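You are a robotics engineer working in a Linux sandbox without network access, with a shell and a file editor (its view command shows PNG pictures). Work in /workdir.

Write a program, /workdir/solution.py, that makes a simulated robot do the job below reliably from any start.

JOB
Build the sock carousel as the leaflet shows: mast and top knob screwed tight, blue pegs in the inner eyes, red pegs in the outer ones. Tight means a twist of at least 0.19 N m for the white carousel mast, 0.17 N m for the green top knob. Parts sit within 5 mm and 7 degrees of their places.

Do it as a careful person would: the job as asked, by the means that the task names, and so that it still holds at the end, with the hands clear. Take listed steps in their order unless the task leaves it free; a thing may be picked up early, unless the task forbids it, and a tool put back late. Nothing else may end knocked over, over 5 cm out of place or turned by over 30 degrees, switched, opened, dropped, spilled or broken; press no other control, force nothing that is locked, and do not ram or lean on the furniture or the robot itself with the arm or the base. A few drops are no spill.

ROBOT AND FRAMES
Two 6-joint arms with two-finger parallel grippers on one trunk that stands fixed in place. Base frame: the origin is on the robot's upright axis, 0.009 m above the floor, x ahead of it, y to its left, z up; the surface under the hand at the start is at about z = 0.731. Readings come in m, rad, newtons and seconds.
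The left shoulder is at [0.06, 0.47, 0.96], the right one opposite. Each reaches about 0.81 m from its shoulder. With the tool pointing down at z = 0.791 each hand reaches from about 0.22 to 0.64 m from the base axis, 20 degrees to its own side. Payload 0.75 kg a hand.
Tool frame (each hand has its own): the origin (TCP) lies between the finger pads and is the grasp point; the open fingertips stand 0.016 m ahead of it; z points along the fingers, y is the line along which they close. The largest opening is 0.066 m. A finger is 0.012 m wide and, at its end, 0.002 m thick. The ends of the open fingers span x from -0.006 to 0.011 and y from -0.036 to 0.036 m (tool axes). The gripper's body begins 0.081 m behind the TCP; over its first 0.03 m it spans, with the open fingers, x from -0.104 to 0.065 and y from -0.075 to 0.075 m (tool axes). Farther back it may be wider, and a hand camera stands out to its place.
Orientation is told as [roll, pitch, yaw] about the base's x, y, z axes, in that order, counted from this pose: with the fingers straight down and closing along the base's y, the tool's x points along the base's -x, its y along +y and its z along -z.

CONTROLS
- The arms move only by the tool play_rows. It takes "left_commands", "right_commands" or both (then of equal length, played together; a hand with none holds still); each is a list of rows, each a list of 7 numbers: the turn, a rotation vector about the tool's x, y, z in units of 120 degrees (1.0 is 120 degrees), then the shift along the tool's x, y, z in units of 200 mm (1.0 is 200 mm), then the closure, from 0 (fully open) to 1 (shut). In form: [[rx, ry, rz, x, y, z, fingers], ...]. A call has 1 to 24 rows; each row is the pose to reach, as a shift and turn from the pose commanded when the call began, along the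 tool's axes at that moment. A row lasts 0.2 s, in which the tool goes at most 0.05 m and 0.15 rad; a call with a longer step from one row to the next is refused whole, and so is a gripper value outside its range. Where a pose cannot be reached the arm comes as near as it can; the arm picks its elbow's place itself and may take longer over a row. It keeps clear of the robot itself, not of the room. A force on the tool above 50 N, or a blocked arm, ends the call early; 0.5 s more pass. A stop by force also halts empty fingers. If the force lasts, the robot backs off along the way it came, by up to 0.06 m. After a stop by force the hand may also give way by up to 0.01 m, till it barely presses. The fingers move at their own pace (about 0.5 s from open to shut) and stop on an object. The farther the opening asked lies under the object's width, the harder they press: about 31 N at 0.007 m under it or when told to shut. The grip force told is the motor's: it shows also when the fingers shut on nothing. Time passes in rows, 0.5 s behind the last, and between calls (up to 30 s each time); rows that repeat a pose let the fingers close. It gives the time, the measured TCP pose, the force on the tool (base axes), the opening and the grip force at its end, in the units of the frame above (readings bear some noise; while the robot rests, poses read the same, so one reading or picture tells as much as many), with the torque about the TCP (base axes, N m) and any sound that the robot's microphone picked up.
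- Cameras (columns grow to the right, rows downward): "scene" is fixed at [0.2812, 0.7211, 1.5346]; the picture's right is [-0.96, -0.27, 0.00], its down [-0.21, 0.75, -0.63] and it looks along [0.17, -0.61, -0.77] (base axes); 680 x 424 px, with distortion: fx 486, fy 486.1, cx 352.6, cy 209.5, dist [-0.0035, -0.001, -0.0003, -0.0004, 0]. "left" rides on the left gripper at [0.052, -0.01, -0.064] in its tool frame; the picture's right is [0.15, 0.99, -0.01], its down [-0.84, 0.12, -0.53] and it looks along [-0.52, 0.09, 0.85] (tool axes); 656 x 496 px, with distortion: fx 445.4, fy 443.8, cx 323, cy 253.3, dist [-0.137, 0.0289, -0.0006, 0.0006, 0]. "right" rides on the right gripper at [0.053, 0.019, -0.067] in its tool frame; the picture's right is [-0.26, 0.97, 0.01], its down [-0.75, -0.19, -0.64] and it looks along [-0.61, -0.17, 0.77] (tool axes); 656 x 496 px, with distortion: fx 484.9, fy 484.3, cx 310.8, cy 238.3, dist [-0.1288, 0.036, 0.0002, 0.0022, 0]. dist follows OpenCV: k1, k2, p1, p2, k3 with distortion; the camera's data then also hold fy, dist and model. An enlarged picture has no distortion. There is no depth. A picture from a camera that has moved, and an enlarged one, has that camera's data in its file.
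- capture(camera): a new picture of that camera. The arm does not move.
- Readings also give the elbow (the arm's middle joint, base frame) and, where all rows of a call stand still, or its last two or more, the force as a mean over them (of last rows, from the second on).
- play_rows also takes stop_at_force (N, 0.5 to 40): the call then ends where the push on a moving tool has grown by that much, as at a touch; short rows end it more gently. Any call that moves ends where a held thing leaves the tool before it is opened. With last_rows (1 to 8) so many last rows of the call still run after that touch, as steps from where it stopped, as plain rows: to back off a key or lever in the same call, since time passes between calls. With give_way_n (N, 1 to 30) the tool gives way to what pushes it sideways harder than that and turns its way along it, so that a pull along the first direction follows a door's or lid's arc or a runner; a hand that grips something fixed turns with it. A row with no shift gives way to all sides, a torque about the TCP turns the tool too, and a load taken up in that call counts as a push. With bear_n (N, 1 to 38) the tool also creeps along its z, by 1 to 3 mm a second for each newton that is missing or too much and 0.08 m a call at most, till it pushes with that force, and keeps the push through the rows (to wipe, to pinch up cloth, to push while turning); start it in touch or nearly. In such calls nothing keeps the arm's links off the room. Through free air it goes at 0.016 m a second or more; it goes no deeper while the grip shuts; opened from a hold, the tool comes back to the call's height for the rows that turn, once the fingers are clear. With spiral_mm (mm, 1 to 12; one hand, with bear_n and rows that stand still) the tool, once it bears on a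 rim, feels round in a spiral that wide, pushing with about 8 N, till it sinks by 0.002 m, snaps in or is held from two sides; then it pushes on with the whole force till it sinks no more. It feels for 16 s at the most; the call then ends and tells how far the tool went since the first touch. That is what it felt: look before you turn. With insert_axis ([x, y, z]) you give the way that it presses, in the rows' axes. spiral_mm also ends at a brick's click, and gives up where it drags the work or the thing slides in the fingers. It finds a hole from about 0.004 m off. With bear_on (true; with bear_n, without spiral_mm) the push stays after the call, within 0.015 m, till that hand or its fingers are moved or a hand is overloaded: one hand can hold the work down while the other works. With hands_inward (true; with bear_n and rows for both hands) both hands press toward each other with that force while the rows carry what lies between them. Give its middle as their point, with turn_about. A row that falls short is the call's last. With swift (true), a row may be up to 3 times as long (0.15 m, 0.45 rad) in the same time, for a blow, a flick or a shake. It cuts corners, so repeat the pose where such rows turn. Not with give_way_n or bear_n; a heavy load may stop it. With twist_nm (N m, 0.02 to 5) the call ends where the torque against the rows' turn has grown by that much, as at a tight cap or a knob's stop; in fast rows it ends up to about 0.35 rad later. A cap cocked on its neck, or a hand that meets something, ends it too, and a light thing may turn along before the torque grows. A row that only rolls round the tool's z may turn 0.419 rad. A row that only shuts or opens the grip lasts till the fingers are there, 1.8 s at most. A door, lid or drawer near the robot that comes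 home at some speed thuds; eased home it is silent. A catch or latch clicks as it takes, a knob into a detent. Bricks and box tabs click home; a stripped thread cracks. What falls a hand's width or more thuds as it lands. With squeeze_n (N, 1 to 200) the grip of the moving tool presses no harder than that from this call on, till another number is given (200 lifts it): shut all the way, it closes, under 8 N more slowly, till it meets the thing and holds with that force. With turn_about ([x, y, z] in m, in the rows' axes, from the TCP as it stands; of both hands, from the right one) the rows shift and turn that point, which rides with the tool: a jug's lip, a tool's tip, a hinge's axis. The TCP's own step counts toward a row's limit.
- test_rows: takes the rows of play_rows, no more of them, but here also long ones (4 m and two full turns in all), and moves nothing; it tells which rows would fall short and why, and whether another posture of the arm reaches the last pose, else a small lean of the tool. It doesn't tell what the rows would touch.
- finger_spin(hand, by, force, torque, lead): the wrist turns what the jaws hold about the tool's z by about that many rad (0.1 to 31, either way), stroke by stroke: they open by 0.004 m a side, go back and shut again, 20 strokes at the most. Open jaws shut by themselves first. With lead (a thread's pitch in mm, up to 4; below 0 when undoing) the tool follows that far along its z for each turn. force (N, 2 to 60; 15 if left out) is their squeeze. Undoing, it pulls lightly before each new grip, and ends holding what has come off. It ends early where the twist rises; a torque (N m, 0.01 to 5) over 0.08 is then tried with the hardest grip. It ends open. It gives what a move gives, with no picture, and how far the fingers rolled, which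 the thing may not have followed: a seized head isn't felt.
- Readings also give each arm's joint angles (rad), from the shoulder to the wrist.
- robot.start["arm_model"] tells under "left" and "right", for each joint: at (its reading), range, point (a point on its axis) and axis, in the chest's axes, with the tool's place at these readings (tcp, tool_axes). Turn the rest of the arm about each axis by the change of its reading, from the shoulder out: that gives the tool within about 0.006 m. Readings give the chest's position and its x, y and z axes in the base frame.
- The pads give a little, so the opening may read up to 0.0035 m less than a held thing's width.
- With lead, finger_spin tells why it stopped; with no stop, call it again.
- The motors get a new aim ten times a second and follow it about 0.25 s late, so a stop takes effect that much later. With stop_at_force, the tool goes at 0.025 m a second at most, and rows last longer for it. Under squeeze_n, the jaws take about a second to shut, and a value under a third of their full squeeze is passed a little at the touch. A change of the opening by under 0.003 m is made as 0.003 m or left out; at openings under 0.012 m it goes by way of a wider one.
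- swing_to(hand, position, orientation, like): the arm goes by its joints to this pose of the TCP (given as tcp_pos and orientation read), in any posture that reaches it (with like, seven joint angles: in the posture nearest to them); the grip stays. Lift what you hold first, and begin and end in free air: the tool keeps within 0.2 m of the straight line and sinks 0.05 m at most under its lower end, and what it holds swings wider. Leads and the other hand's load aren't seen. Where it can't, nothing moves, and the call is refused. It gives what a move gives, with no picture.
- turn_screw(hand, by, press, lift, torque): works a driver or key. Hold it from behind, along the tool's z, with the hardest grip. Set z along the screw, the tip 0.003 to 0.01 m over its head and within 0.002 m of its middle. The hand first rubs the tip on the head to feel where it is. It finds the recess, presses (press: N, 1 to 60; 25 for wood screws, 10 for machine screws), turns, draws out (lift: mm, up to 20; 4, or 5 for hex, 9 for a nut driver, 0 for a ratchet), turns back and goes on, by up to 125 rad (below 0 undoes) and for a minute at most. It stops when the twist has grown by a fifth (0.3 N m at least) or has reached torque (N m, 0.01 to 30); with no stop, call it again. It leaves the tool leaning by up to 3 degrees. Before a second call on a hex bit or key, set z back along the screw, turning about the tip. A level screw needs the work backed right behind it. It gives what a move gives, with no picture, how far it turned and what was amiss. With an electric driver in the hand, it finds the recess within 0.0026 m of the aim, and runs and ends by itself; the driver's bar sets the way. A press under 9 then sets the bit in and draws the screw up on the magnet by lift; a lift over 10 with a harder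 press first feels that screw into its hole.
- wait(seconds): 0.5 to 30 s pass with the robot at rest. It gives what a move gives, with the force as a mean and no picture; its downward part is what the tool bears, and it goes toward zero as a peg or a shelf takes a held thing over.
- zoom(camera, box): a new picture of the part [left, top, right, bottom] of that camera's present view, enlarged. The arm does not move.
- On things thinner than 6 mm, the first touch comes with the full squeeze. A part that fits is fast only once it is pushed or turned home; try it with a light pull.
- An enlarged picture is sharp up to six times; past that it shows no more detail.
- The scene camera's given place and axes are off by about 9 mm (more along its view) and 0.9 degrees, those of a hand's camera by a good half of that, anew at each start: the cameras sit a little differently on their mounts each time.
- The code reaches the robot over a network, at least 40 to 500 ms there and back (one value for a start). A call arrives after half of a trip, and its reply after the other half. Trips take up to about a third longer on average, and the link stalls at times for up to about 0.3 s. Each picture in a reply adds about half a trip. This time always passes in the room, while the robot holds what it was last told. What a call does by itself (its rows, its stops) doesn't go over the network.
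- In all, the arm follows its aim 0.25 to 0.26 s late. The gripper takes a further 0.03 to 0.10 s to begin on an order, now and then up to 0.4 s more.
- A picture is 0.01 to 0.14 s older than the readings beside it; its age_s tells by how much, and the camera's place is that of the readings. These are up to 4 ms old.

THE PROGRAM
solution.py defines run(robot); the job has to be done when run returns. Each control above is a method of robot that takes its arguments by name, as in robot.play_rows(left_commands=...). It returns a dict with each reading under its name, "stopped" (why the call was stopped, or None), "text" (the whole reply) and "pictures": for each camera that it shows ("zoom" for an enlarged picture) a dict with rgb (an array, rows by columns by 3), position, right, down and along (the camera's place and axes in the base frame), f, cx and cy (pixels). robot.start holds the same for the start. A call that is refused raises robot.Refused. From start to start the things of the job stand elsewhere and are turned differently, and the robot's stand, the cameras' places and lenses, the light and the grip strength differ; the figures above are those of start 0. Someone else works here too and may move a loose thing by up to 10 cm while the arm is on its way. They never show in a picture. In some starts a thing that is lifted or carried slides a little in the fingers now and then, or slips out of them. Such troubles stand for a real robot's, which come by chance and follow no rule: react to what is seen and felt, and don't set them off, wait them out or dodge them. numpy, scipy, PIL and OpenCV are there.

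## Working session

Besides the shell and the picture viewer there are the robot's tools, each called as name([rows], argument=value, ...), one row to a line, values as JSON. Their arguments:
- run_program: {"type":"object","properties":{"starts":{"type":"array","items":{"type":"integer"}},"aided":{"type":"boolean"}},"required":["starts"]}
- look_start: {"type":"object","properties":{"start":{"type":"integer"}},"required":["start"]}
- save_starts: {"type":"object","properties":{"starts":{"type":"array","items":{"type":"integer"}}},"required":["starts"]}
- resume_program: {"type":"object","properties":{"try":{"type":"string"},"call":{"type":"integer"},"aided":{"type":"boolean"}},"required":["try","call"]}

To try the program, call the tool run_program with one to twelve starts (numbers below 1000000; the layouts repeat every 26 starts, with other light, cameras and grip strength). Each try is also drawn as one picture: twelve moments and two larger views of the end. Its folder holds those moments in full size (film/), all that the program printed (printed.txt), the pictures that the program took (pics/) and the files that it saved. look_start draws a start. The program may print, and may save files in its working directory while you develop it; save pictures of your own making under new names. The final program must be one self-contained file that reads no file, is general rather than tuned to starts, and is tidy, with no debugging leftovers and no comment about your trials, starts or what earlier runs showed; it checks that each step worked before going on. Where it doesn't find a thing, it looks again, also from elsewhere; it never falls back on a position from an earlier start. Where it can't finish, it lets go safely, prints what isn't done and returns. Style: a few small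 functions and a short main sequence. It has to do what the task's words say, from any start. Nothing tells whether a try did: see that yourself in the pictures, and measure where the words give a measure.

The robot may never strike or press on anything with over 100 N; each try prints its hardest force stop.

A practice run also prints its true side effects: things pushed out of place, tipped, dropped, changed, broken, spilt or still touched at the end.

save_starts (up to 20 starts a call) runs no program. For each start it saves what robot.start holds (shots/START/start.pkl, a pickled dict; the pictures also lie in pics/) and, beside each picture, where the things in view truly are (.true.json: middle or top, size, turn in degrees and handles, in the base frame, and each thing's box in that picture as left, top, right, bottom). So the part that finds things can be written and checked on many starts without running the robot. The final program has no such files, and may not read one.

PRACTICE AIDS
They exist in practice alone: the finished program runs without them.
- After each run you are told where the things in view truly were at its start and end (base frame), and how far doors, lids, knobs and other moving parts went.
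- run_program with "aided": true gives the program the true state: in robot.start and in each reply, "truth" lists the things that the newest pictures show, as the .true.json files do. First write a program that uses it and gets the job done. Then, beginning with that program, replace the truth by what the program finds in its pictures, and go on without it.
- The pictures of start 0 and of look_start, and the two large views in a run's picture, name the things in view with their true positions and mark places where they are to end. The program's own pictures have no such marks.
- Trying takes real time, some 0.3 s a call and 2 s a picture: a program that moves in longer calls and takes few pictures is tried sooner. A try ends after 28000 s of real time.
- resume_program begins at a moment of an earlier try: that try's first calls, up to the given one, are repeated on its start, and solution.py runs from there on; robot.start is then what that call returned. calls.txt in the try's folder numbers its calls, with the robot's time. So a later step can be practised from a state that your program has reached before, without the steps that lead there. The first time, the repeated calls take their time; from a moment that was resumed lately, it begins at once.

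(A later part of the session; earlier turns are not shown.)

View /workdir/runs/055_start221/film.png

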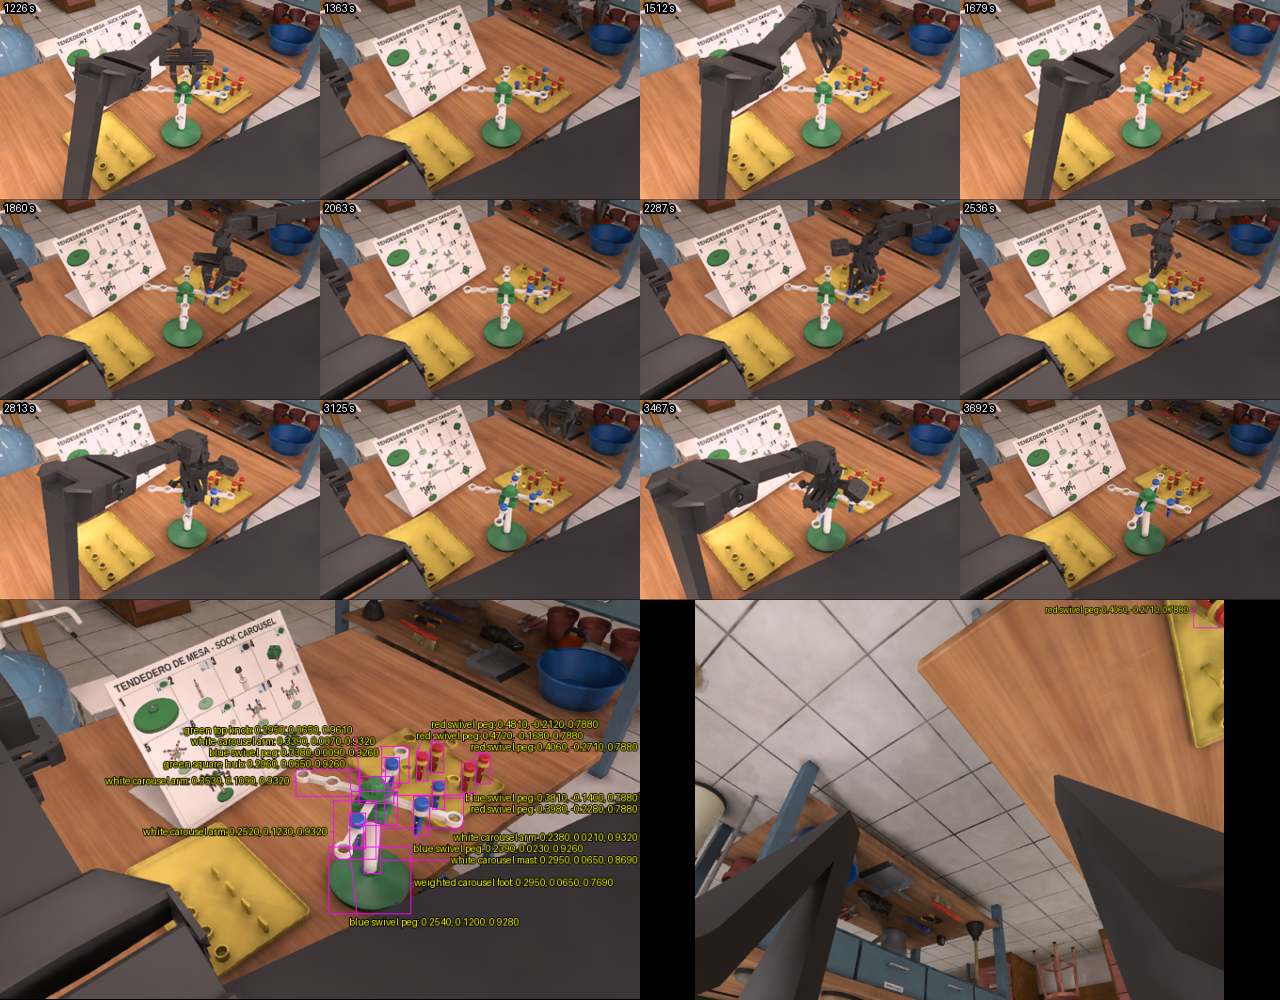

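```bash
cd /workdir; cat src/32_parts.py src/33_job.py src/50_hand.py src/65_plan.py
```

```text
def prism(bottom, top, *section, **kind):
    return Loft((bottom, *section), (top, *section), **kind)


SOCKET, INNER_EYE, OUTER_EYE = 19.6, 55.4, 108.4
FOOT = Shape(Loft((0, 75), (10, 75), (16, 67.9), (26.1, 16), (32, 16)),
             Loft((32, 4), (43, 4), (44, 3), coloured=False))
MAST = Shape(Loft((0, 12.2), (0.4, 12.6), (131, 12.6), (131, 17), (135, 17)),
             Loft((135, 6), (179, 6), (181, 4), (191, 4), (192, 3), coloured=False))
COLLAR = Shape(Loft((0, 15.4), (0.6, 16), (8.4, 16), (9, 15.4)),
               Loft((0, 7.6), (1.2, 6.4), (7.8, 6.4), (9, 7.6), hole=True))
HUB = Shape(Loft(*[(z, r, 27.1, 27.1) for z, r in ((0, 0), (0.6, 1.3), (1.9, 1.9), (26.1, 1.9), (27.4, 1.3), (28, 0))]),
            prism(0, 28, 6.4, hole=True),
            *[prism(4, 28, 0, 6.25, 6.25, *(SOCKET * way[:2]), hole=True) for way in (X, Y, -X, -Y)])
ARM = Shape(Loft((-3, 0, 4.6, 4.6), (0, 0, 6, 6), (22, 0, 6, 6)),
            prism(22, 31, 0, 52, 5.95, 46.05),
            *[prism(22, 31, 13.5, 0, 0, x) for x in (INNER_EYE, OUTER_EYE)],
            *[Loft((22, 9.05, 0, 0, x), (29.7, 9.05, 0, 0, x), (31, 10.4, 0, 0, x), hole=True)
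              for x in (INNER_EYE, OUTER_EYE)])
KNOB = Shape(Loft((0, 27), (2.4, 27), (3, 26.4), (3, 14.7), (19.6, 14.5), (22.7, 12)))
PEG = Shape(Loft((0, 0, 4.1, 2.9), (8, 0, 4.1, 4.7), (25.7, 0, 4.1, 4.7), (49, 0, 4.1, 6.95)),
            Loft((49, 6.5), (51, 8.45), (60.1, 8.45), (60.1, 11.8), (69, 11.8), (71, 9.8)))
TRAY = [prism(-4, 1, 10, 140, 94.5), *[prism(0, 11, 0, 150, 3, 0, y) for y in (-104.5, 104.5)],
        *[prism(0, 11, 0, 3, 104.5, x) for x in (-150, 150)]]
RIM = prism(7, 8, 10, 140, 94.5).edges()[:, 0]
HOLDERS = np.array(list(itertools.product((-100, -10), (-72, -24, 24, 72), [66])))
PEG_TRAY = Shape(*TRAY, prism(0, 34, 16, 0, 0, 100, -60), *[prism(54, z, 13, 0, 0, x, y) for x, y, z in HOLDERS],
                 *[prism(0, 54, 0, 2, 7, x + 11, y) for x, y, _ in HOLDERS])
ARM_TRAY = Shape(*TRAY, *[prism(0, 20, r, 11 - r, 0, x, y) for x in (-120, -70, -20, 30) for r, y in ((11, 60), (2, -22))])
LEAFLET = Shape(prism(-12, 12, 0, 260, 200))
TRUNK = Shape(prism(0, 850, 0, 160, 700), *[prism(0, 990, 70, 0, 0, 60, y) for y in (-470, 470)])
FINGERTIPS = np.array([3.5, 0, 16]) * MM


def finger(sign, gap=0.0):
    return Loft((-45, 0, 22.5, 11.1, -2, sign * (gap / 2 + 17.6)), (16, 0, 4.95, 0.75, 3.55, sign * (gap / 2 + 0.6)))


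FINGERS = {sign: Shape(finger(sign)) for sign in (1, -1)}


def fingers(tool, gap):
    return [Body(shape, "black", tool @ shift(sign * gap / 2 * Y)) for sign, shape in FINGERS.items()]


# ---------------------------------------------------------------- the leaflet's steps, and ways to grip each part

Step = namedtuple("Step", "name shape colour base seats depth rise", defaults=[0])
Grip = namedtuple("Grip", "pose width cost")
QUARTERS, ALL_ROUND = turn(Z, np.arange(0, 360, 90) * DEG), turn(Z, np.arange(0, 360, 15) * DEG)
ROLLED = [turn(X, roll * DEG) @ way for roll in range(0, 360, 90) for way in QUARTERS[::2]]
SYMMETRY = {FOOT: ALL_ROUND, MAST: ALL_ROUND, COLLAR: np.r_[ALL_ROUND, ALL_ROUND @ about(4.5 * MM * Z, turn(X, np.pi))],
            HUB: QUARTERS, ARM: QUARTERS[:1], KNOB: ALL_ROUND, PEG: ALL_ROUND}


def offset(x, z):
    return shift(np.array([x, 0, z]) * MM)


# A part slides in by the depth; by the rise it then still has to be screwed or pressed home.
STEPS = [Step("white mast", MAST, "white", FOOT, [offset(0, 32)], 6 * MM, rise=6 * MM),
         Step("black collar", COLLAR, "black", MAST, [offset(0, 135)], 57 * MM),
         Step("green hub", HUB, "green", MAST, [offset(0, 144)], 48 * MM),
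         Step("white arms", ARM, "white", HUB, QUARTERS @ offset(SOCKET, 6) @ turn(Y, 1.5 * DEG), 25 * MM),
         Step("green knob", KNOB, "green", HUB, [offset(0, 39.5)], 2 * MM, rise=9 * MM),
         Step("blue pegs", PEG, "blue", ARM, [offset(INNER_EYE, -29.1)], 45 * MM, rise=15 * MM),
         Step("red pegs", PEG, "red", ARM, [offset(OUTER_EYE, -29.1)], 45 * MM, rise=15 * MM)]
COUNT = {MAST: 1, COLLAR: 1, HUB: 1, ARM: 4, KNOB: 1, PEG: 4}


def grips(x, z, width, pitches, turns=QUARTERS[:1], cost=0.0):
    """Grips across the part's y at that point. At a pitch above 0 the camera looks from lower down and sees more."""
    return [Grip(offset(x, z) @ turned @ turn(Y, -pitch * DEG) @ frame(DOWN), width * MM,
                 cost + abs(pitch - 10) / 60 + ramp(-pitch, 0, 30)) for pitch in pitches for turned in turns]


STEEP, FLAT, UNDER = [-45, -35, -25, -12, 0, 10, 18, 25, 31, 37, 45], [-105, -90, -75, -60, 60, 75, 90, 105], [*range(120, 250, 20)]
FINE, FINE_TURNS = range(-43, 44, 2), turn(Z, np.array([0, 5, 10]) * DEG)
GRIPS = {MAST: grips(0, 128, 34, STEEP[2:-2]) + grips(0, 128, 34, (-45, 45), cost=3)
         + grips(0, 100, 25.2, FLAT + [-125, -45, 45, 125]) + grips(0, 65, 25.2, FLAT, cost=1.5),
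         COLLAR: grips(0, 7, 32, STEEP + FLAT) + grips(0, 8, 32, FINE, FINE_TURNS, 3),
         HUB: grips(0, 15, 58, STEEP + FLAT + UNDER) + grips(0, 23, 58, FINE, cost=3),
         ARM: grips(2, 29, 12, STEEP + FLAT) + grips(2, 29, 12, STEEP + FLAT, QUARTERS[2:3], 2.5)
         + grips(0, 8, 12, UNDER, QUARTERS, 2) + grips(26, 26.5, 10.5, (-30, 0, 30), ROLLED, 4) + grips(82, 26.5, 10.5, (-30, 0, 30), ROLLED, 6),
         KNOB: grips(0, 12, 29, STEEP + FLAT) + grips(0, 1.5, 54, FLAT + UNDER, cost=2) + grips(0, 17, 29, FINE, FINE_TURNS, 3),
         PEG: grips(0, 66.5, 23.6, STEEP + FLAT) + grips(0, 55, 17, FLAT + UNDER, cost=1.5) + grips(0, 22, 9, FLAT + UNDER, cost=3)}
DRAG_GRIPS = grips(0, 33, 32, STEEP + [60])
SPIN_GRIPS = grips(26, 25, 12, (-15, 0, 15), QUARTERS[::2])
PRESS_GRIPS = grips(0, 67.5, 23.6, STEEP)
PAD = np.array([3.5, 0, 12]) * MM


# ---------------------------------------------------------------- one hand

OPEN = 66 * MM
PARKED, OVER_TRAY = np.array([[-0.2, -0.6, 2.0, 0, 1.5, 0], [0.45, 0.1, 1.2, 0, 1.7, 0]])
SAG = np.array([0, 2.2, 1.55, 0, 0, 0]) / 1000
STIFFNESS = np.array([43, 265, 227, 78, 37, 10])
FRICTION = np.array([2.4, 5.5, 3.4, 1.5, 2.3, 3.5]) / 1000


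def eased(count):
    return 0.5 - 0.5 * np.cos(np.pi * np.arange(1, count + 1) / count)


class Hand:
    """An arm with its gripper and camera. Poses and joint angles are the true ones unless called otherwise."""

    def __init__(self, robot, side, last_reply):
        self.robot, self.side, self.reply = robot, side, last_reply
        data = robot.start["pictures"][side]
        axes = Rotation.from_matrix(np.c_[data["right"], data["down"], data["along"]]).as_matrix()
        self.mount = self.told_mount = inv(self.told_pose()) @ frame(axes, data["position"])
        self.offsets, self.trim, self.colour_cast = np.zeros(6), np.zeros(6), np.array([0, -0.05])
        self.aim, self.goal, self.opening = self.told_pose(), self.joints, OPEN
        self.load, self.hold, self.width, self.stopped = None, None, None, None

    def read(self, name):
        return np.array(self.reply[f"{self.side}_{name}"])

    def told_pose(self):
        return frame(Rotation.from_euler("xyz", self.read("orientation")).as_matrix() @ DOWN, self.read("tcp_pos"))

    def motor_joints(self):
        return inverse(self.side, self.told_pose())

    @property
    def joints(self):
        return self.motor_joints() + self.offsets

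    @property
    def tool(self):
        return forward(self.side, self.joints)

    @property
    def gap(self):
        return float(self.read("finger_gap"))

    @property
    def parked(self):
        return (OVER_TRAY if self.load else PARKED) * MIRROR[self.side]

    def holds(self):
        return bool(self.load) and self.gap > self.width - 7 * MM

    def command(self, q, step):
        """The pose to ask for so that the soft joints, moving by that step, come to these angles."""
        fore = 4.54 * np.sin(q[1] + q[2])
        load = np.array([0, 7.84 * np.sin(q[1]) + 1.41 * np.cos(q[1]) + fore, fore, 0, 0, 0])
        way = np.clip(step / (0.05 * abs(step[:5]).max() + 1e-6), -1, 1)
        return forward(self.side, q - self.offsets + self.trim - SAG * load + way * (FRICTION + 0.0008 * abs(load)))

    def play(self, aims, **options):
        """Plays rows to these commanded poses; returns whether it got to the end."""
        rows = []
        for begin, end in zip([self.aim, *aims], aims):
            step = inv(begin) @ end
            rolls = norm(step[:3, 3]) + norm(step[:2, 2]) < 1e-7
            count = 1 + int(max(norm(step[:3, 3]) / 0.048, norm(rotvec(step)) / (0.41 if rolls else 0.147)))
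            rows.extend(blend(begin, end, np.arange(1, count + 1) / count))
        for first in range(0, len(rows), 24):
            steps = inv(self.aim) @ rows[first:first + 24]
            numbers = np.c_[rotvec(steps) / (120 * DEG), steps[:, :3, 3] / 0.2, [1 - self.opening / OPEN] * len(steps)]
            self.reply.update(self.robot.play_rows(**{self.side + "_commands": numbers.tolist()}, **options))
            self.aim, self.stopped = self.aim @ steps[-1], self.reply["stopped"]
            if self.stopped:
                self.aim, self.goal = self.told_pose(), self.joints
                break
        if self.load and not self.holds():
            raise Failed("the part slipped out of the fingers")
        return not self.stopped

    def anchor(self):
        """Rows only give steps: this makes the commanded pose known again. Not for use near the other hand."""
        axes = self.aim[:3, :3] @ DOWN
        orientation = np.array([np.arctan2(axes[2, 1], axes[2, 2]), -np.arcsin(np.clip(axes[2, 0], -1, 1)), heading(axes[:, 0])])
        self.reply.update(self.robot.swing_to(hand=self.side, position=self.aim[:3, 3].tolist(), orientation=orientation.tolist(),
                                              like=self.read("joint angles").tolist()))

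    def follow(self, path, **options):
        aims = [self.command(q, step) for q, step in zip(path, np.diff([self.goal, *path], axis=0))]
        self.goal = path[-1]
        return self.play(aims, **options)

    def travel(self, path):
        """Moves along a path of the joints at an even speed."""
        poses = forward(self.side, path)
        steps = inv(poses[:-1]) @ poses[1:]
        rows = np.cumsum([0, *np.maximum(norm(steps[:, :3, 3], axis=1) / 0.03, norm(rotvec(steps), axis=1) / 0.095)])
        times = rows[-1] * eased(3 + int(rows[-1]))
        return self.follow(np.column_stack([np.interp(times, rows, angles) for angles in path.T]))

    def slide(self, pose, pace=12 * MM):
        """Moves straight, by about that much a row."""
        begin = forward(self.side, self.goal)
        step = inv(begin) @ pose
        count = 2 + int((norm(step[:3, 3]) + 0.2 * norm(rotvec(step))) / pace)
        path = inverse(self.side, blend(begin, pose, eased(count)))
        if joint_room(path[-1]) < -0.12 or abs(np.diff([self.goal, *path], axis=0)).max() > 1:
            raise Failed("a pose is out of reach")
        return self.follow(path)

    def settle(self, pose, tolerance, point):
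        """Repeats a move until that point of the tool is near enough, and makes up for a load that holds the joints back."""
        for patience in np.arange(8) * 0.25 * MM:
            if norm((apply(self.tool, point) - apply(pose, point)) * [1, 1, 0.6]) < tolerance + patience:
                return True
            self.goal = before = self.joints
            self.follow([inverse(self.side, pose)])
            if self.load and norm((self.tool - forward(self.side, before))[:3, 3]) < 0.4 * MM:
                self.trim += np.clip(0.6 * (self.goal - self.joints), -0.003, 0.003)
        return False

    def press(self, force, way=-Z, pose=None):
        """Pushes with about that force from where the tool stands, or through the pose; with 0 the arm rests without strain."""
        before, self.goal = [self.joints] * 2 if pose is None else inverse(self.side, shift([-MM * way, 0 * way]) @ pose)
        frames = np.array([shift(SHOULDER[self.side]), *chain(self.side, self.goal)])
        torques = np.cross(apply(frames[6], PAD * Z) - frames[:6, :3, 3], force * way)
        self.trim = np.einsum("ni,nij,nj->n", torques, frames[:6, :3, :3], JOINT_AXES) / STIFFNESS
        return self.play([self.command(self.goal, self.goal - before)] * 2)

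    def grip(self, opening, **options):
        self.opening = np.clip(opening, 0, OPEN)
        self.play([self.aim], **options)

    def capture(self):
        if self.load:
            self.load.pose = self.tool @ self.hold
        return Picture(self, self.robot.capture(camera=self.side)["pictures"][self.side])


# ---------------------------------------------------------------- planning how a part gets to its seat

Seat = namedtuple("Seat", "base pose")
Move = namedtuple("Move", "cost hand body pose width")
NO_MOVE = Move(np.inf, None, None, None, None)
LIFT, STAND_OFF, HOVER, PLAY = 90 * MM, 60 * MM, 25 * MM, 12 * MM
HAND_OVER = 12


def cheapest(moves):
    return min(moves, key=lambda move: move.cost, default=NO_MOVE)


def spun_like(pose, model, keyed):
    """The pose; unless it is keyed, turned about its axis to come nearest to the model."""
    apart = pose[:3, :3].T @ model[:3, :3]
    return pose if keyed else pose @ turn(Z, np.arctan2(apart[1, 0] - apart[0, 1], apart[0, 0] + apart[1, 1]))


def sits_in(part, pose, rise=0.0):
    """Whether the part has that pose, or stands about the rise over it."""
    apart = inv(pose) @ part.place(SYMMETRY[part.shape])
    apart = apart[norm(rotvec(apart), axis=1).argmin()]
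    miss = apply(apart, part.shape.core) - part.shape.core
    askew = norm(rotvec(apart)) if part.shape is ARM else angle_between(apart[:3, 2], Z)
    return norm(miss[:2]) < 4 * MM and -5 * MM < miss[2] < 3.5 * MM + 1.5 * rise and askew < (7 + rise / MM) * DEG


def resting_pose(seat, step, part):
    """The pose nearest to its present one in which the part rests in the seat."""
    poses = seat.base.place(seat.pose @ shift(step.rise * Z) @ SYMMETRY[part.shape])
    return spun_like(poses[np.argmax(poses[:, :3, 2] @ part.axis)], part.pose, keyed=part.shape is ARM)


def entry(seat, step, part):
    """The seat's mouth or, once the part has sunk past it, the point under it at the part's height."""
    mouth = seat.base.place(seat.pose @ shift((step.rise + step.depth) * Z))[:3, 3]
    return np.r_[mouth[:2], min(mouth[2], part.core[2])]


def free_seats(bench, step):
    return [Seat(base, pose) for base in bench.built if base.shape is step.base for pose in step.seats
            if not any(sits_in(part, base.place(pose), step.rise) for part in of_kind(bench.built, step))]


def grip_poses(part, grip):
    return part.place(SYMMETRY[part.shape] @ grip.pose) @ shift(-PAD)


def plan_take(bench, hand, part, grip, lift=LIFT):
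    poses, width = grip_poses(part, grip), grip.width * part.scale
    way = [poses @ shift(-STAND_OFF * k * Z) for k in (1, 0.4, 0)] + [shift(lift * k * Z) @ poses for k in (0.4, 1)]
    costs = effort(bench, hand, np.stack(way, -3), min(width + PLAY, OPEN)) + 3 * abs(poses[:, 2, 1]) + grip.cost
    return Move(costs.min(), hand, part, poses[costs.argmin()], width)


def seated_poses(bench, step, seat):
    """The poses that a part may have when it is let go. The hub is to face the hand that puts in the arms."""
    if step.shape is not HUB:
        return seat.base.place(seat.pose @ shift(step.rise * Z) @ SYMMETRY[step.shape])
    arms = [part.core for part in bench.loose if part.shape is ARM] or [seat.base.core]
    facing = heading(seat.base.point() - SHOULDER[bench.nearest_hand(np.mean(arms, 0)).side]) - seat.base.yaw
    return seat.base.place(seat.pose @ turn(Z, facing + sum(combinations(range(0, 360, 90), (-20, 0, 20))) * DEG))


def plan_put(bench, hand, step, hold, width):
    moves = []
    for seat in free_seats(bench, step):
        poses = seated_poses(bench, step, seat) @ inv(hold)
        way = [shift(height * Z) @ poses for height in (step.depth + HOVER + 10 * MM, step.depth / 2, 0)]
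        costs = effort(bench, hand, np.stack(way + [poses @ shift(-STAND_OFF * 0.7 * Z)], -3), min(width + PLAY * 0.7, OPEN))
        costs += 1.5 * ramp(bench.within_table(seat.base.place(seat.pose)[:3, 3]), 0.03, 0)
        moves.append(Move(costs.min(), hand, seat, poses[costs.argmin()], width))
    return cheapest(moves)


def cost_of_putting(bench, hand, step, part, grip):
    hold = inv(grip_poses(part, grip)[0]) @ part.pose
    return min(plan_put(bench, hand, step, hold, grip.width * part.scale).cost, HAND_OVER)


def plan_transfer(bench, step):
    """The best way to take one of the step's parts such that it can also be put on."""
    best = NO_MOVE
    for grip, hand in itertools.product(sorted(GRIPS[step.shape], key=lambda grip: grip.cost), bench.hands):
        take = cheapest(plan_take(bench, hand, part, grip) for part in of_kind(bench.loose, step) if grip.cost < best.cost)
        if take.cost < best.cost:
            best = cheapest([best, take._replace(cost=take.cost + cost_of_putting(bench, hand, step, take.body, grip))])
    return best


def plan_hand_over(bench, giver, step):
    """Where the giver is to hold its load, and how the other hand is to take it there."""
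    taker, part, before = bench.other(giver), giver.load, (giver.goal, giver.load.pose)
    places = random.uniform([0.25, -0.2, bench.height + 0.12], [0.55, 0.2, bench.height + 0.38], (4000, 3))
    poses = frame(Rotation.from_quat(random.normal(size=(4000, 4))).as_matrix(), places)
    costs = effort(bench, giver, np.stack([poses, poses @ shift(-STAND_OFF * Z)], 1), OPEN)
    costs += 9 * ramp(room_at(bench, giver, apply(poses @ giver.hold, part.shape.around[:30]), planning=True).min(1), 0.04, 0.02)
    costs += 3 * ramp(bench.within_table(places), 0.1, 0) + random.uniform(0, 1, len(poses))
    ways = [grip._replace(cost=grip.cost + cost_of_putting(bench, taker, step, part, grip)) for grip in GRIPS[part.shape]]
    best, offer = NO_MOVE, None
    for k in costs.argsort()[:min(40, np.sum(costs < 5))]:
        giver.goal, part.pose = inverse(giver.side, poses[k]), poses[k] @ giver.hold
        take = cheapest(plan_take(bench, taker, part, grip, lift=0) for grip in ways if grip.cost < best.cost)
        if take.cost < best.cost:
            best, offer = take, poses[k]
    giver.goal, part.pose = before
    if offer is None:
        raise Failed("the part cannot be brought to a seat")
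    return offer, best


def best_spin(bench, plan):
    """The angle by which to turn the carousel first, if that makes the planned move much easier."""
    costs = {0: plan().cost}
    if costs[0] > 1.6 and any(part.shape is ARM for part in bench.built):
        for angle in np.array([-135, -90, -45, 45, 90, 135, 180]) * DEG:
            spin = about(bench.foot.point(), turn(Z, angle))
            costs[angle] = 0.8 + 0.1 * abs(angle) + 0.1 * plan_spin(bench, angle).cost
            displace(bench.built, spin)
            costs[angle] += plan().cost
            displace(bench.built, inv(spin))
    return min(costs, key=costs.get)


def arc(bench, angle, count):
    return about(bench.foot.point(), turn(Z, angle * np.r_[0, eased(count)]))


def plan_lead(bench, parts, ways, motions, twist=0 * Z):
    """The best of these ways to grip one of these parts of the carousel and lead it through the motions.

    The fingers cannot twist a part about their own line, so that line is kept across the given twist.
    """
    moves, motions = [], np.r_[motions, shift(40 * MM * Z) @ motions[-1:]]
    for hand, part, grip in itertools.product(bench.empty_hands(), parts, ways):
        poses, width = grip_poses(part, grip), grip.width * part.scale
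        costs = effort(bench, hand, np.stack([poses @ shift(-STAND_OFF * Z), poses], 1), width + PLAY) + grip.cost
        costs += effort(bench, hand, motions @ poses[:, None], width + PLAY, bench.built) + 4 * (poses[:, :3, 1] @ unit(twist)) ** 2
        moves.append(Move(costs.min(), hand, part, poses[costs.argmin()], width))
    return cheapest(moves)


def plan_spin(bench, angle):
    return plan_lead(bench, [part for part in bench.built if part.shape is ARM], SPIN_GRIPS, arc(bench, angle, 9))


def free_floor(bench, *but):
    """For each cell, how far it is from the table's edge and from all that stands there."""
    points, taken = np.dstack([CELLS, np.full(GRID, bench.height)]), bench.table < 0
    for body in bench.bodies(*but):
        taken |= np.minimum(body.distance(points), body.distance(points + 8 * MM * Z)) < 0
    return VOXEL * ndimage.distance_transform_edt(~taken)


def plan_put_down(bench, hand):
    """The tool's pose with its load at rest on a free spot of the table."""
    part, room = hand.load, free_floor(bench, hand.load)
    rests = turn(Z, random.uniform(0, 7, 5000)) @ random.choice(list(tippings(part)), 5000)
    lowest = apply(rests, part.shape.edges[::20, 0] * part.scale)[..., 2].min(1)
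    cells = random.choice(np.argwhere(room > 0.035), 5000)
    poses = shift(np.c_[CORNER + VOXEL * cells, bench.height - lowest]) @ rests @ inv(hand.hold)
    costs = effort(bench, hand, np.stack([shift(LIFT * Z) @ poses, poses, poses @ shift(-STAND_OFF * Z)], 1), OPEN)
    costs += 3 * ramp(look_up(room, cells), 0.1, 0.035) + 5 * abs(poses[:, 1, 3]) - 3 * rests[:, 2, 2] ** 99
    if costs.min() == np.inf:
        raise Failed("there is no place to put the part down")
    return poses[costs.argmin()]


def best_stand(bench):
    """The way to slide the foot so that one hand stands upright over it and the other reaches it too, and the gain."""
    foot, ways = bench.foot, np.dstack([CELLS - bench.foot.point()[:2], np.zeros(GRID)])
    room = free_floor(bench, *bench.built) - FOOT.high[0] * foot.scale
    on_the_way = look_up(room, cells_of(np.linspace(foot.point()[:2], CELLS, 12) - CORNER))
    near, far = np.sort([norm(CELLS - shoulder[:2], axis=2) for shoulder in SHOULDER.values()], 0)
    costs = (np.maximum(near - 0.49, 0) / 0.04) ** 2 + (np.maximum(far - 0.57, 0) / 0.07) ** 2 + norm(ways, axis=2)
    costs += 2 * ramp(room, 25 * MM, 5 * MM) ** 2 + 100 * (on_the_way.min(0) < np.minimum(on_the_way[0] - VOXEL, 8 * MM))
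    gain = look_up(costs, cells_of(foot.point()[:2] - CORNER)) - costs.min()
    return ways[np.unravel_index(costs.argmin(), GRID)], gain
```

```bash
cd /workdir; cmp solution.py /tmp/solution_v4.py && echo v4; grep -n "LEAN\| push \|approach PEG\|approach peg\|pull_tight\|spin_car" runs/055_start221/log.txt | grep -v "approach ->" | cut -c1-330 | sed -n 1,62p
```

```text
v4
113: 140 1559.5  pull_tight -> 0.4266666666666667 roll -0.46 F[-4.9  6.8  4.8] T[-0.26 -0.18  0.44] gap 26.7
117: 145 1565.9  approach PEG right cost 0.1 at (470.0 -104.4 825.2) tilt 10 q[ 0.72  0.71  1.29  0.01  0.96 -0.08]
145: 175 1626.4   LEAN z16.8 lean[ 0.2 -4.2] true 3.0 arm 2.0
148: 175 1626.4   approach PEG left cost 0.1 at (282.6 0.9 982.1) tilt 12 q[-1.1   0.43  1.24 -0.07  1.27  0.09]
155: 194 1667.1   push 3/-5:14.1 6/0:13.1 9/3:12.7 12/4:12.5 15/6:12.0 18/10:11.3 -10/14:10.8 -4/8:11.6 -1/2:14.1 0/3:16.9 (1.0 1.7 16.9) <0.2 0.5 0.2>
164: 198 1672.0   LEAN z14.6 lean[1.3 1.8] true 3.0 arm 2.0
165: 198 1672.0   approach PEG left cost 0.1 at (280.9 -4.9 980.0) tilt 10 q[-1.15  0.48  1.17  0.04  1.32  0.07]
172: 220 1709.0   push 3/0:11.3 6/0:10.6 9/-1:9.6 12/3:8.2 15/8:7.6 18/9:6.0 18/13:5.9 21/16:4.3 21/18:3.1 24/15:-1.3 24/23:-2.0 -13/16:-2.2 -5/8:0.3 -1/2:3.1 0/1:5.3 (-0.7 2.3 5.3) <0.1 1.1 0.4>
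181: 224 1713.7   LEAN z7.7 lean[ 4.1 -2.6] true 6.0 arm 2.0
182: 224 1713.7   approach PEG right cost 0.2 at (285.1 -1.8 973.3) tilt 12 q[ 1.19  0.53  1.1  -0.19  1.43  0.81]
189: 252 1767.2   push 3/9:0.4 3/14:-0.2 6/14:-1.1 9/17:-1.9 12/20:-3.6 12/19:-3.8 15/19:-7.0 15/22:-7.5 18/25:-9.3 18/25:-10.6 21/32:-9.8 24/38:-7.9 27/38:-7.4 30/40:-7.9 -16/6:-7.3 -6/-1:-3.7 -1/-4:3.0 0/-10:10.0 (1.9 -0.2 10.0) <-0.3 1.5 -0.1>
198: 256 1771.8   LEAN z8.0 lean[-1.8  7.3] true 9.0 arm 2.0
199: 256 1771.8   approach PEG right cost 0.3 at (283.3 -10.4 972.2) tilt 13 q[ 1.19  0.45  1.24 -0.18  1.32  1.66]
206: 282 1814.3   push 3/0:2.3 3/2:1.4 6/15:-0.4 6/16:-0.9 9/17:-2.6 9/18:-3.3 12/19:-6.4 12/19:-7.1 15/23:-8.4 18/26:-10.1 18/28:-10.4 21/37:-6.2 24/36:-6.0 27/38:-6.2 30/42:-6.3 -16/5:-5.4 -6/-1:-1.1 -1/-6:5.0 0/-9:12.8 (0.9 0.5 12.8) <-0.5 1.2 0.2>
215: 286 1819.2   LEAN z9.3 lean[-1.2  7.8] true 9.0 arm 2.0
216: 286 1819.2   approach PEG right cost 0.3 at (279.0 -10.8 973.4) tilt 13 q[ 1.05  0.44  1.25  0.19  1.31 -1.68]
223: 314 1868.7   push 3/-0:2.9 3/5:2.0 6/15:-0.1 6/17:-0.5 9/18:-0.8 12/19:-3.9 12/19:-5.6 12/20:-6.6 15/22:-9.0 15/25:-9.5 18/27:-10.6 21/36:-6.7 24/37:-6.7 27/39:-6.5 30/45:-6.7 -16/5:-6.1 -6/0:-2.1 -1/-6:4.7 0/-11:12.6 (0.9 2.4 12.6) <0.4 1.6 0.2>
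232: 318 1873.5   LEAN z9.2 lean[-1.1  7.9] true 9.0 arm 2.0
233: 318 1873.5   approach PEG right cost 0.3 at (278.8 -14.0 973.3) tilt 13 q[ 1.05  0.43  1.27  0.19  1.31 -1.7 ]
240: 343 1913.4   push 3/2:4.2 3/8:3.7 6/15:1.0 6/18:0.5 9/19:0.0 12/20:-4.0 12/20:-6.5 12/20:-7.6 15/24:-8.9 18/28:-9.8 21/36:-6.3 24/39:-6.4 27/40:-6.5 30/44:-6.3 -16/4:-5.7 -6/-0:-1.4 -1/-4:5.8 0/-11:13.3 (1.3 0.2 13.4) <0.4 1.7 -0.2>
249: 347 1918.3   LEAN z10.3 lean[-0.4  8.3] true 9.0 arm 2.0
348: 473 2226.4   approach PEG right cost 0.2 at (279.9 -13.4 975.0) tilt 19 q[ 1.14  0.32  1.47 -0.04  1.04  0.07]
355: 500 2302.2   push 3/1:4.9 3/6:4.1 6/15:1.8 6/15:1.5 9/18:0.4 12/19:-1.7 12/20:-2.8 15/24:-3.5 18/25:-4.0 21/28:-6.1 21/29:-6.3 24/34:-6.5 27/37:-6.6 30/40:-6.8 -16/6:-5.9 -6/0:-2.7 -1/-3:4.5 0/-5:10.7 (1.2 0.1 10.7) <-0.2 1.2 -0.1>
364: 504 2307.1   LEAN z6.4 lean[-1.5  5.8] true 7.0 arm 2.0
365: 504 2307.1   approach PEG right cost 0.4 at (277.3 -13.5 971.5) tilt 12 q[ 1.05  0.46  1.23  0.2   1.35 -1.7 ]
372: 530 2351.6   push 3/-0:1.1 3/7:1.0 6/12:-1.2 6/16:-2.3 9/17:-3.3 12/19:-5.1 12/20:-5.2 15/21:-9.2 15/25:-9.6 18/33:-6.1 21/32:-5.9 24/36:-5.7 27/38:-5.8 30/43:-5.9 -16/2:-5.5 -6/1:-0.9 -1/-5:5.3 0/-10:13.0 (1.0 1.1 13.0) <0.3 1.3 0.0>
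381: 534 2356.6   LEAN z10.4 lean[-0.4  7. ] true 8.0 arm 2.0
382: 534 2356.6   approach PEG right cost 0.6 at (278.3 -18.3 974.4) tilt 13 q[ 1.2   0.44  1.25 -0.2   1.35  1.78]
389: 562 2406.8   push 3/0:5.0 3/6:4.5 6/10:1.1 6/11:-0.7 6/11:-2.2 9/16:-6.1 9/18:-6.7 12/21:-7.5 15/24:-8.2 18/26:-10.6 18/29:-10.7 21/38:-6.4 24/36:-6.4 27/40:-6.2 30/43:-6.2 -16/5:-5.8 -6/-0:-3.0 -1/-3:2.6 0/-8:7.4 (2.4 -0.8 7.5) <-0.2 1.1 0.1>
398: 566 2411.7   LEAN z2.4 lean[-1.1  7.5] true 8.0 arm 2.0
399: 566 2411.7   approach PEG right cost 1.2 at (276.0 -25.3 966.2) tilt 8 q[ 1.12  0.39  1.35 -0.    1.26  1.58]
414: 580 2435.7   LEAN z1.6 lean[-1.   0.1] true 1.0 arm 2.0
416: 580 2435.7  approach PEG right cost 0.4 at (484.5 -259.2 829.1) tilt 18 q[ 0.38  0.46  1.77  0.32  0.69 -0.91]
445: 614 2498.2   LEAN z16.1 lean[-0.5 -1.7] true 2.0 arm 2.0
448: 614 2498.2   approach PEG right cost 0.2 at (372.2 0.1 981.6) tilt 18 q[ 0.99  0.54  1.09 -0.01  1.21 -0.03]
455: 644 2547.5   push 3/12:12.7 3/13:12.4 6/17:12.0 9/18:11.5 12/17:11.1 15/17:9.1 15/23:9.0 18/19:3.8 18/26:-1.2 18/24:-5.8 18/30:-5.9 21/31:-5.8 24/31:-5.9 27/34:-6.0 30/36:-5.9 33/41:-5.6 36/38:-5.5 -19/12:-5.6 -7/5:-5.7 -1/-0:-5.1 0/-0:-3.8 (1.0 -1.2 -3.8) <0.0 0.7 0.0>
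464: 648 2552.3   LEAN z1.6 lean[ 5.4 -0.8] true 6.0 arm 2.0
465: 648 2552.3   approach PEG left cost 0.4 at (369.9 -1.0 966.1) tilt 25 q[-1.06  0.49  1.25  0.22  1.03 -0.32]
480: 662 2585.8   LEAN z1.6 lean[3.4 0.3] true 4.0 arm 2.0
481: 662 2585.8  approach PEG right cost 0.3 at (373.1 0.5 967.8) tilt 13 q[ 0.97  0.6   1.01  0.03  1.3  -0.05]
496: 678 2622.7  LEAN z2.3 lean[3.3 7.7] true 9.0 arm 2.0
498: 678 2622.7   approach PEG right cost 0.8 at (375.5 -2.1 966.7) tilt 17 q[ 1.    0.56  1.09 -0.08  1.21  0.81]
513: 690 2644.8   LEAN z1.5 lean[0.6 0.4] true 2.0 arm 2.0
515: 690 2644.8  approach PEG right cost 0.7 at (385.4 -185.2 829.7) tilt 25 q[ 0.81  0.7   1.36 -0.21  1.47  2.71]
546: 724 2711.0   LEAN z4.9 lean[0.4 1. ] true 2.0 arm 2.0
549: 724 2711.0   approach PEG left cost 0.0 at (253.4 76.3 970.6) tilt 12 q[-1.11  0.17  1.67 -0.    1.1   0.08]
556: 752 2765.9   push 3/8:-1.6 3/13:-2.0 6/14:-3.0 9/18:-3.6 12/19:-4.3 15/21:-7.1 15/22:-7.7 18/26:-9.3 18/27:-10.2 21/39:-5.8 24/35:-5.6 27/38:-5.5 30/41:-5.6 33/46:-5.8 -18/10:-5.2 -7/-0:-3.3 -1/-1:1.8 0/-5:5.8 (0.6 -3.1 5.8) <-0.0 0.9 0.4>
565: 756 2770.8   LEAN z3.1 lean[-0.5  7.4] true 8.0 arm 2.0
566: 756 2770.8   approach PEG left cost 0.5 at (249.4 77.2 968.0) tilt 8 q[-1.16  0.21  1.61  0.09  1.2   0.8 ]
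573: 780 2814.2   push 3/0:-1.4 3/7:-1.7 6/15:-2.2 9/17:-2.5 12/20:-3.1 15/19:-8.0 15/24:-8.8 18/26:-10.4 18/26:-11.5 21/41:-6.3 24/38:-6.3 27/40:-6.2 30/44:-6.5 -16/7:-5.6 -6/-1:-3.5 -1/-3:2.4 0/-9:7.3 (0.5 -2.3 7.3) <0.1 1.3 0.2>
582: 784 2818.9   LEAN z4.8 lean[0.9 5.4] true 9.0 arm 2.0
583: 784 2818.9   approach PEG left cost 0.2 at (250.7 83.7 970.4) tilt 12 q[-1.05  0.17  1.67 -0.15  1.15  1.33]
590: 809 2860.1   push 3/0:0.6 3/8:-0.4 6/13:-2.9 6/15:-3.3 9/16:-4.2 12/20:-5.0 15/21:-7.5 15/24:-8.3 18/30:-5.9 21/32:-5.7 24/36:-5.6 27/40:-5.4 30/44:-5.4 -16/5:-5.2 -6/1:-2.6 -1/-0:3.3 0/-8:8.0 (0.6 -3.4 8.1) <-0.4 1.5 0.1>
599: 813 2864.9   LEAN z4.7 lean[0.7 6.9] true 8.0 arm 2.0
600: 813 2864.9   approach PEG left cost 0.3 at (250.8 87.3 969.9) tilt 12 q[-1.04  0.16  1.69 -0.15  1.14  1.45]
607: 839 2906.2   push 3/0:2.0 3/4:0.4 3/7:-0.1 6/13:-2.7 6/14:-3.5 9/16:-4.1 12/20:-4.9 15/22:-7.2 15/22:-7.9 18/27:-9.3 21/37:-5.9 24/35:-5.8 27/38:-5.8 30/42:-5.6 -16/7:-5.1 -6/-0:-2.2 -1/-1:3.1 0/-9:7.0 (1.3 -3.3 7.1) <-0.3 1.3 -0.0>
616: 843 2911.1   LEAN z3.7 lean[0.8 6.4] true 8.0 arm 2.0
617: 843 2911.1   approach PEG left cost 0.3 at (251.0 92.9 969.2) tilt 12 q[-1.03  0.15  1.7  -0.17  1.15  1.52]
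624: 869 2955.4   push 3/0:-0.8 3/6:-1.3 6/12:-3.8 6/13:-4.2 9/17:-5.1 12/19:-6.4 15/22:-8.4 15/24:-8.7 18/33:-5.1 21/31:-5.0 24/35:-5.0 27/39:-5.0 30/42:-5.0 33/45:-5.1 -18/8:-4.4 -7/-1:-1.4 -1/-3:4.2 0/-8:9.2 (1.1 -1.5 9.2) <-0.5 1.3 0.1>
633: 873 2960.2   LEAN z5.9 lean[1.2 5.9] true 8.0 arm 2.0
634: 873 2960.2   approach PEG left cost 0.3 at (249.9 96.4 971.3) tilt 13 q[-1.02  0.14  1.71 -0.18  1.15  1.48]
641: 899 3004.7   push 3/-0:1.3 3/8:0.8 6/14:-1.8 6/16:-2.2 9/18:-3.1 12/21:-3.9 15/21:-6.6 15/22:-7.5 18/26:-9.2 18/32:-4.4 21/32:-4.2 24/34:-4.2 27/38:-4.3 30/42:-4.3 -16/5:-3.8 -6/-1:-0.9 -1/-0:4.6 0/-10:8.6 (1.0 -2.6 8.7) <-0.1 1.2 -0.2>
```

```bash
cd /workdir; grep -n "^def droop" -A62 /tmp/solution_v4.py; grep -n "def press(" -A8 /tmp/solution_v4.py; grep -n "^def plan_lead" -A12 /tmp/solution_v4.py
```

```text
1755:def droop(seat, forces):
1756-    """How an arm tilts under a push on its eye: first within its play, then by bending."""
1757-    return about(seat.base.point(z=8), turn(seat.base.pose[:3, 1], np.interp(forces, [0, 3, 36], [0.5, 4, 13]) * DEG))
1758-
1759-
1760-def bear_on(hand, seat, level, force):
1761-    """Pushes along the eye, with the hand tilted like the arm; returns how far the hand sank."""
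1762-    pose, way, before = droop(seat, force) @ level, -droop(seat, force)[:3, :3] @ seat.base.axis, hand.tool
1763-    hand.press(force, way, shift((before - pose)[:3, 3] @ way * way) @ pose)
1764-    return (hand.tool - before)[:3, 3] @ way
1765-
1766-
1767-def push_in(hand, seat, level, most):
1768-    """Pushes harder whenever the peg stops sinking, up to that force, and eases off again."""
1769-    force = 3
1770-    while force <= most and not hand.stopped and norm(hand.read("force")) < 43 and (level - hand.tool)[2, 3] < 45 * MM:
1771-        force += 3 * (bear_on(hand, seat, level, force) < 1.5 * MM)
1772-    for share in (0.4, 0.15, 0):
1773-        bear_on(hand, seat, level, share * force)
1774-
1775-
1776-def press_home(bench, step, peg, seat):
1777-    """The eye grips the peg: it is pushed in as gently as will do, and set straight."""
1778-    for pushes in range(5):
1779-        if (peg.pose - seat.base.place(seat.pose))[2, 3] > 2.6 * MM:
1780-            bench.peg_force = min(bench.peg_force + 6 * (pushes > 0), 36)
1781-        elif angle_between(peg.axis, seat.base.axis + Z) < (3.5 + 0.3 * pushes) * DEG:
1782-            break
1783-        move = turn_to_suit(bench, lambda: plan_lead(bench, [peg], PRESS_GRIPS, droop(seat, [0, 15]) @ shift(-15 * MM * Z)))
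1784-        approach(bench, move)
1785-        hand, home = move.hand, spun_like(seat.base.place(seat.pose), peg.pose, keyed=False)
1786-        level = home @ inv(peg.pose) @ hand.tool
1787-        shut_on(hand, move.width)
1788-        push_in(hand, seat, level, bench.peg_force)
1789-        peg.pose = home
1790-        let_go(hand)
1791-        look_back(bench, hand, step, peg)
1792-    if not sits_in(peg, seat.base.place(seat.pose)):
1793-        raise Failed("the peg would not go home")
1794-
1795-
1796-# ---------------------------------------------------------------- the job
1797-
1798-def is_done(bench, step):
1799-    return len(of_kind(bench.built, step)) == COUNT[step.shape] and not of_kind(bench.not_home, step)
1800-
1801-
1802-def fetch(bench, step):
1803-    """Picks up a part for this step; returns the hand that holds it."""
1804-    if not of_kind(bench.loose, step):
1805-        raise Failed("a part is not to be found")
1806-    if step.shape is MAST:
1807-        bring_foot_in_reach(bench)
1808-    for part in of_kind(bench.loose, step):
1809-        if part.share < (0.45 if part.upright else 1):
1810-            inspect(bench, part)
1811-    centre_holders(bench)
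1812-    move = turn_to_suit(bench, lambda: plan_transfer(bench, step))
1813-    pick_up(bench, move)
1814-    return move.hand
1815-
1816-
1817-def advance(bench, step):
921:    def press(self, force, way=-Z, pose=None):
922-        """Pushes with about that force from where the tool stands, or through the pose; with 0 the arm rests without strain."""
923-        before, self.goal = [self.joints] * 2 if pose is None else inverse(self.side, shift([-MM * way, 0 * way]) @ pose)
924-        frames = np.array([shift(SHOULDER[self.side]), *chain(self.side, self.goal)])
925-        torques = np.cross(apply(frames[6], PAD * Z) - frames[:6, :3, 3], force * way)
926-        self.trim = np.einsum("ni,nij,nj->n", torques, frames[:6, :3, :3], JOINT_AXES) / STIFFNESS
927-        return self.play([self.command(self.goal, self.goal - before)] * 2)
928-
929-    def grip(self, opening, **options):
1406:def plan_lead(bench, parts, ways, motions):
1407-    """The best of these ways to grip one of these parts of the carousel and lead it through the motions."""
1408-    moves, motions = [], np.r_[motions, shift(40 * MM * Z) @ motions[-1:]]
1409-    for hand, part, grip in itertools.product(bench.empty_hands(), parts, ways):
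1410-        poses, width = grip_poses(part, grip), grip.width * part.scale
1411-        costs = effort(bench, hand, np.stack([poses @ shift(-STAND_OFF * Z), poses], 1), width + PLAY) + grip.cost
1412-        costs += effort(bench, hand, motions @ poses[:, None], width + PLAY, bench.built)
1413-        moves.append(Move(costs.min(), hand, part, poses[costs.argmin()], width))
1414-    return cheapest(moves)
1415-
1416-
1417-def plan_spin(bench, angle):
1418-    return plan_lead(bench, [part for part in bench.built if part.shape is ARM], SPIN_GRIPS, arc(bench, angle, 9))
```

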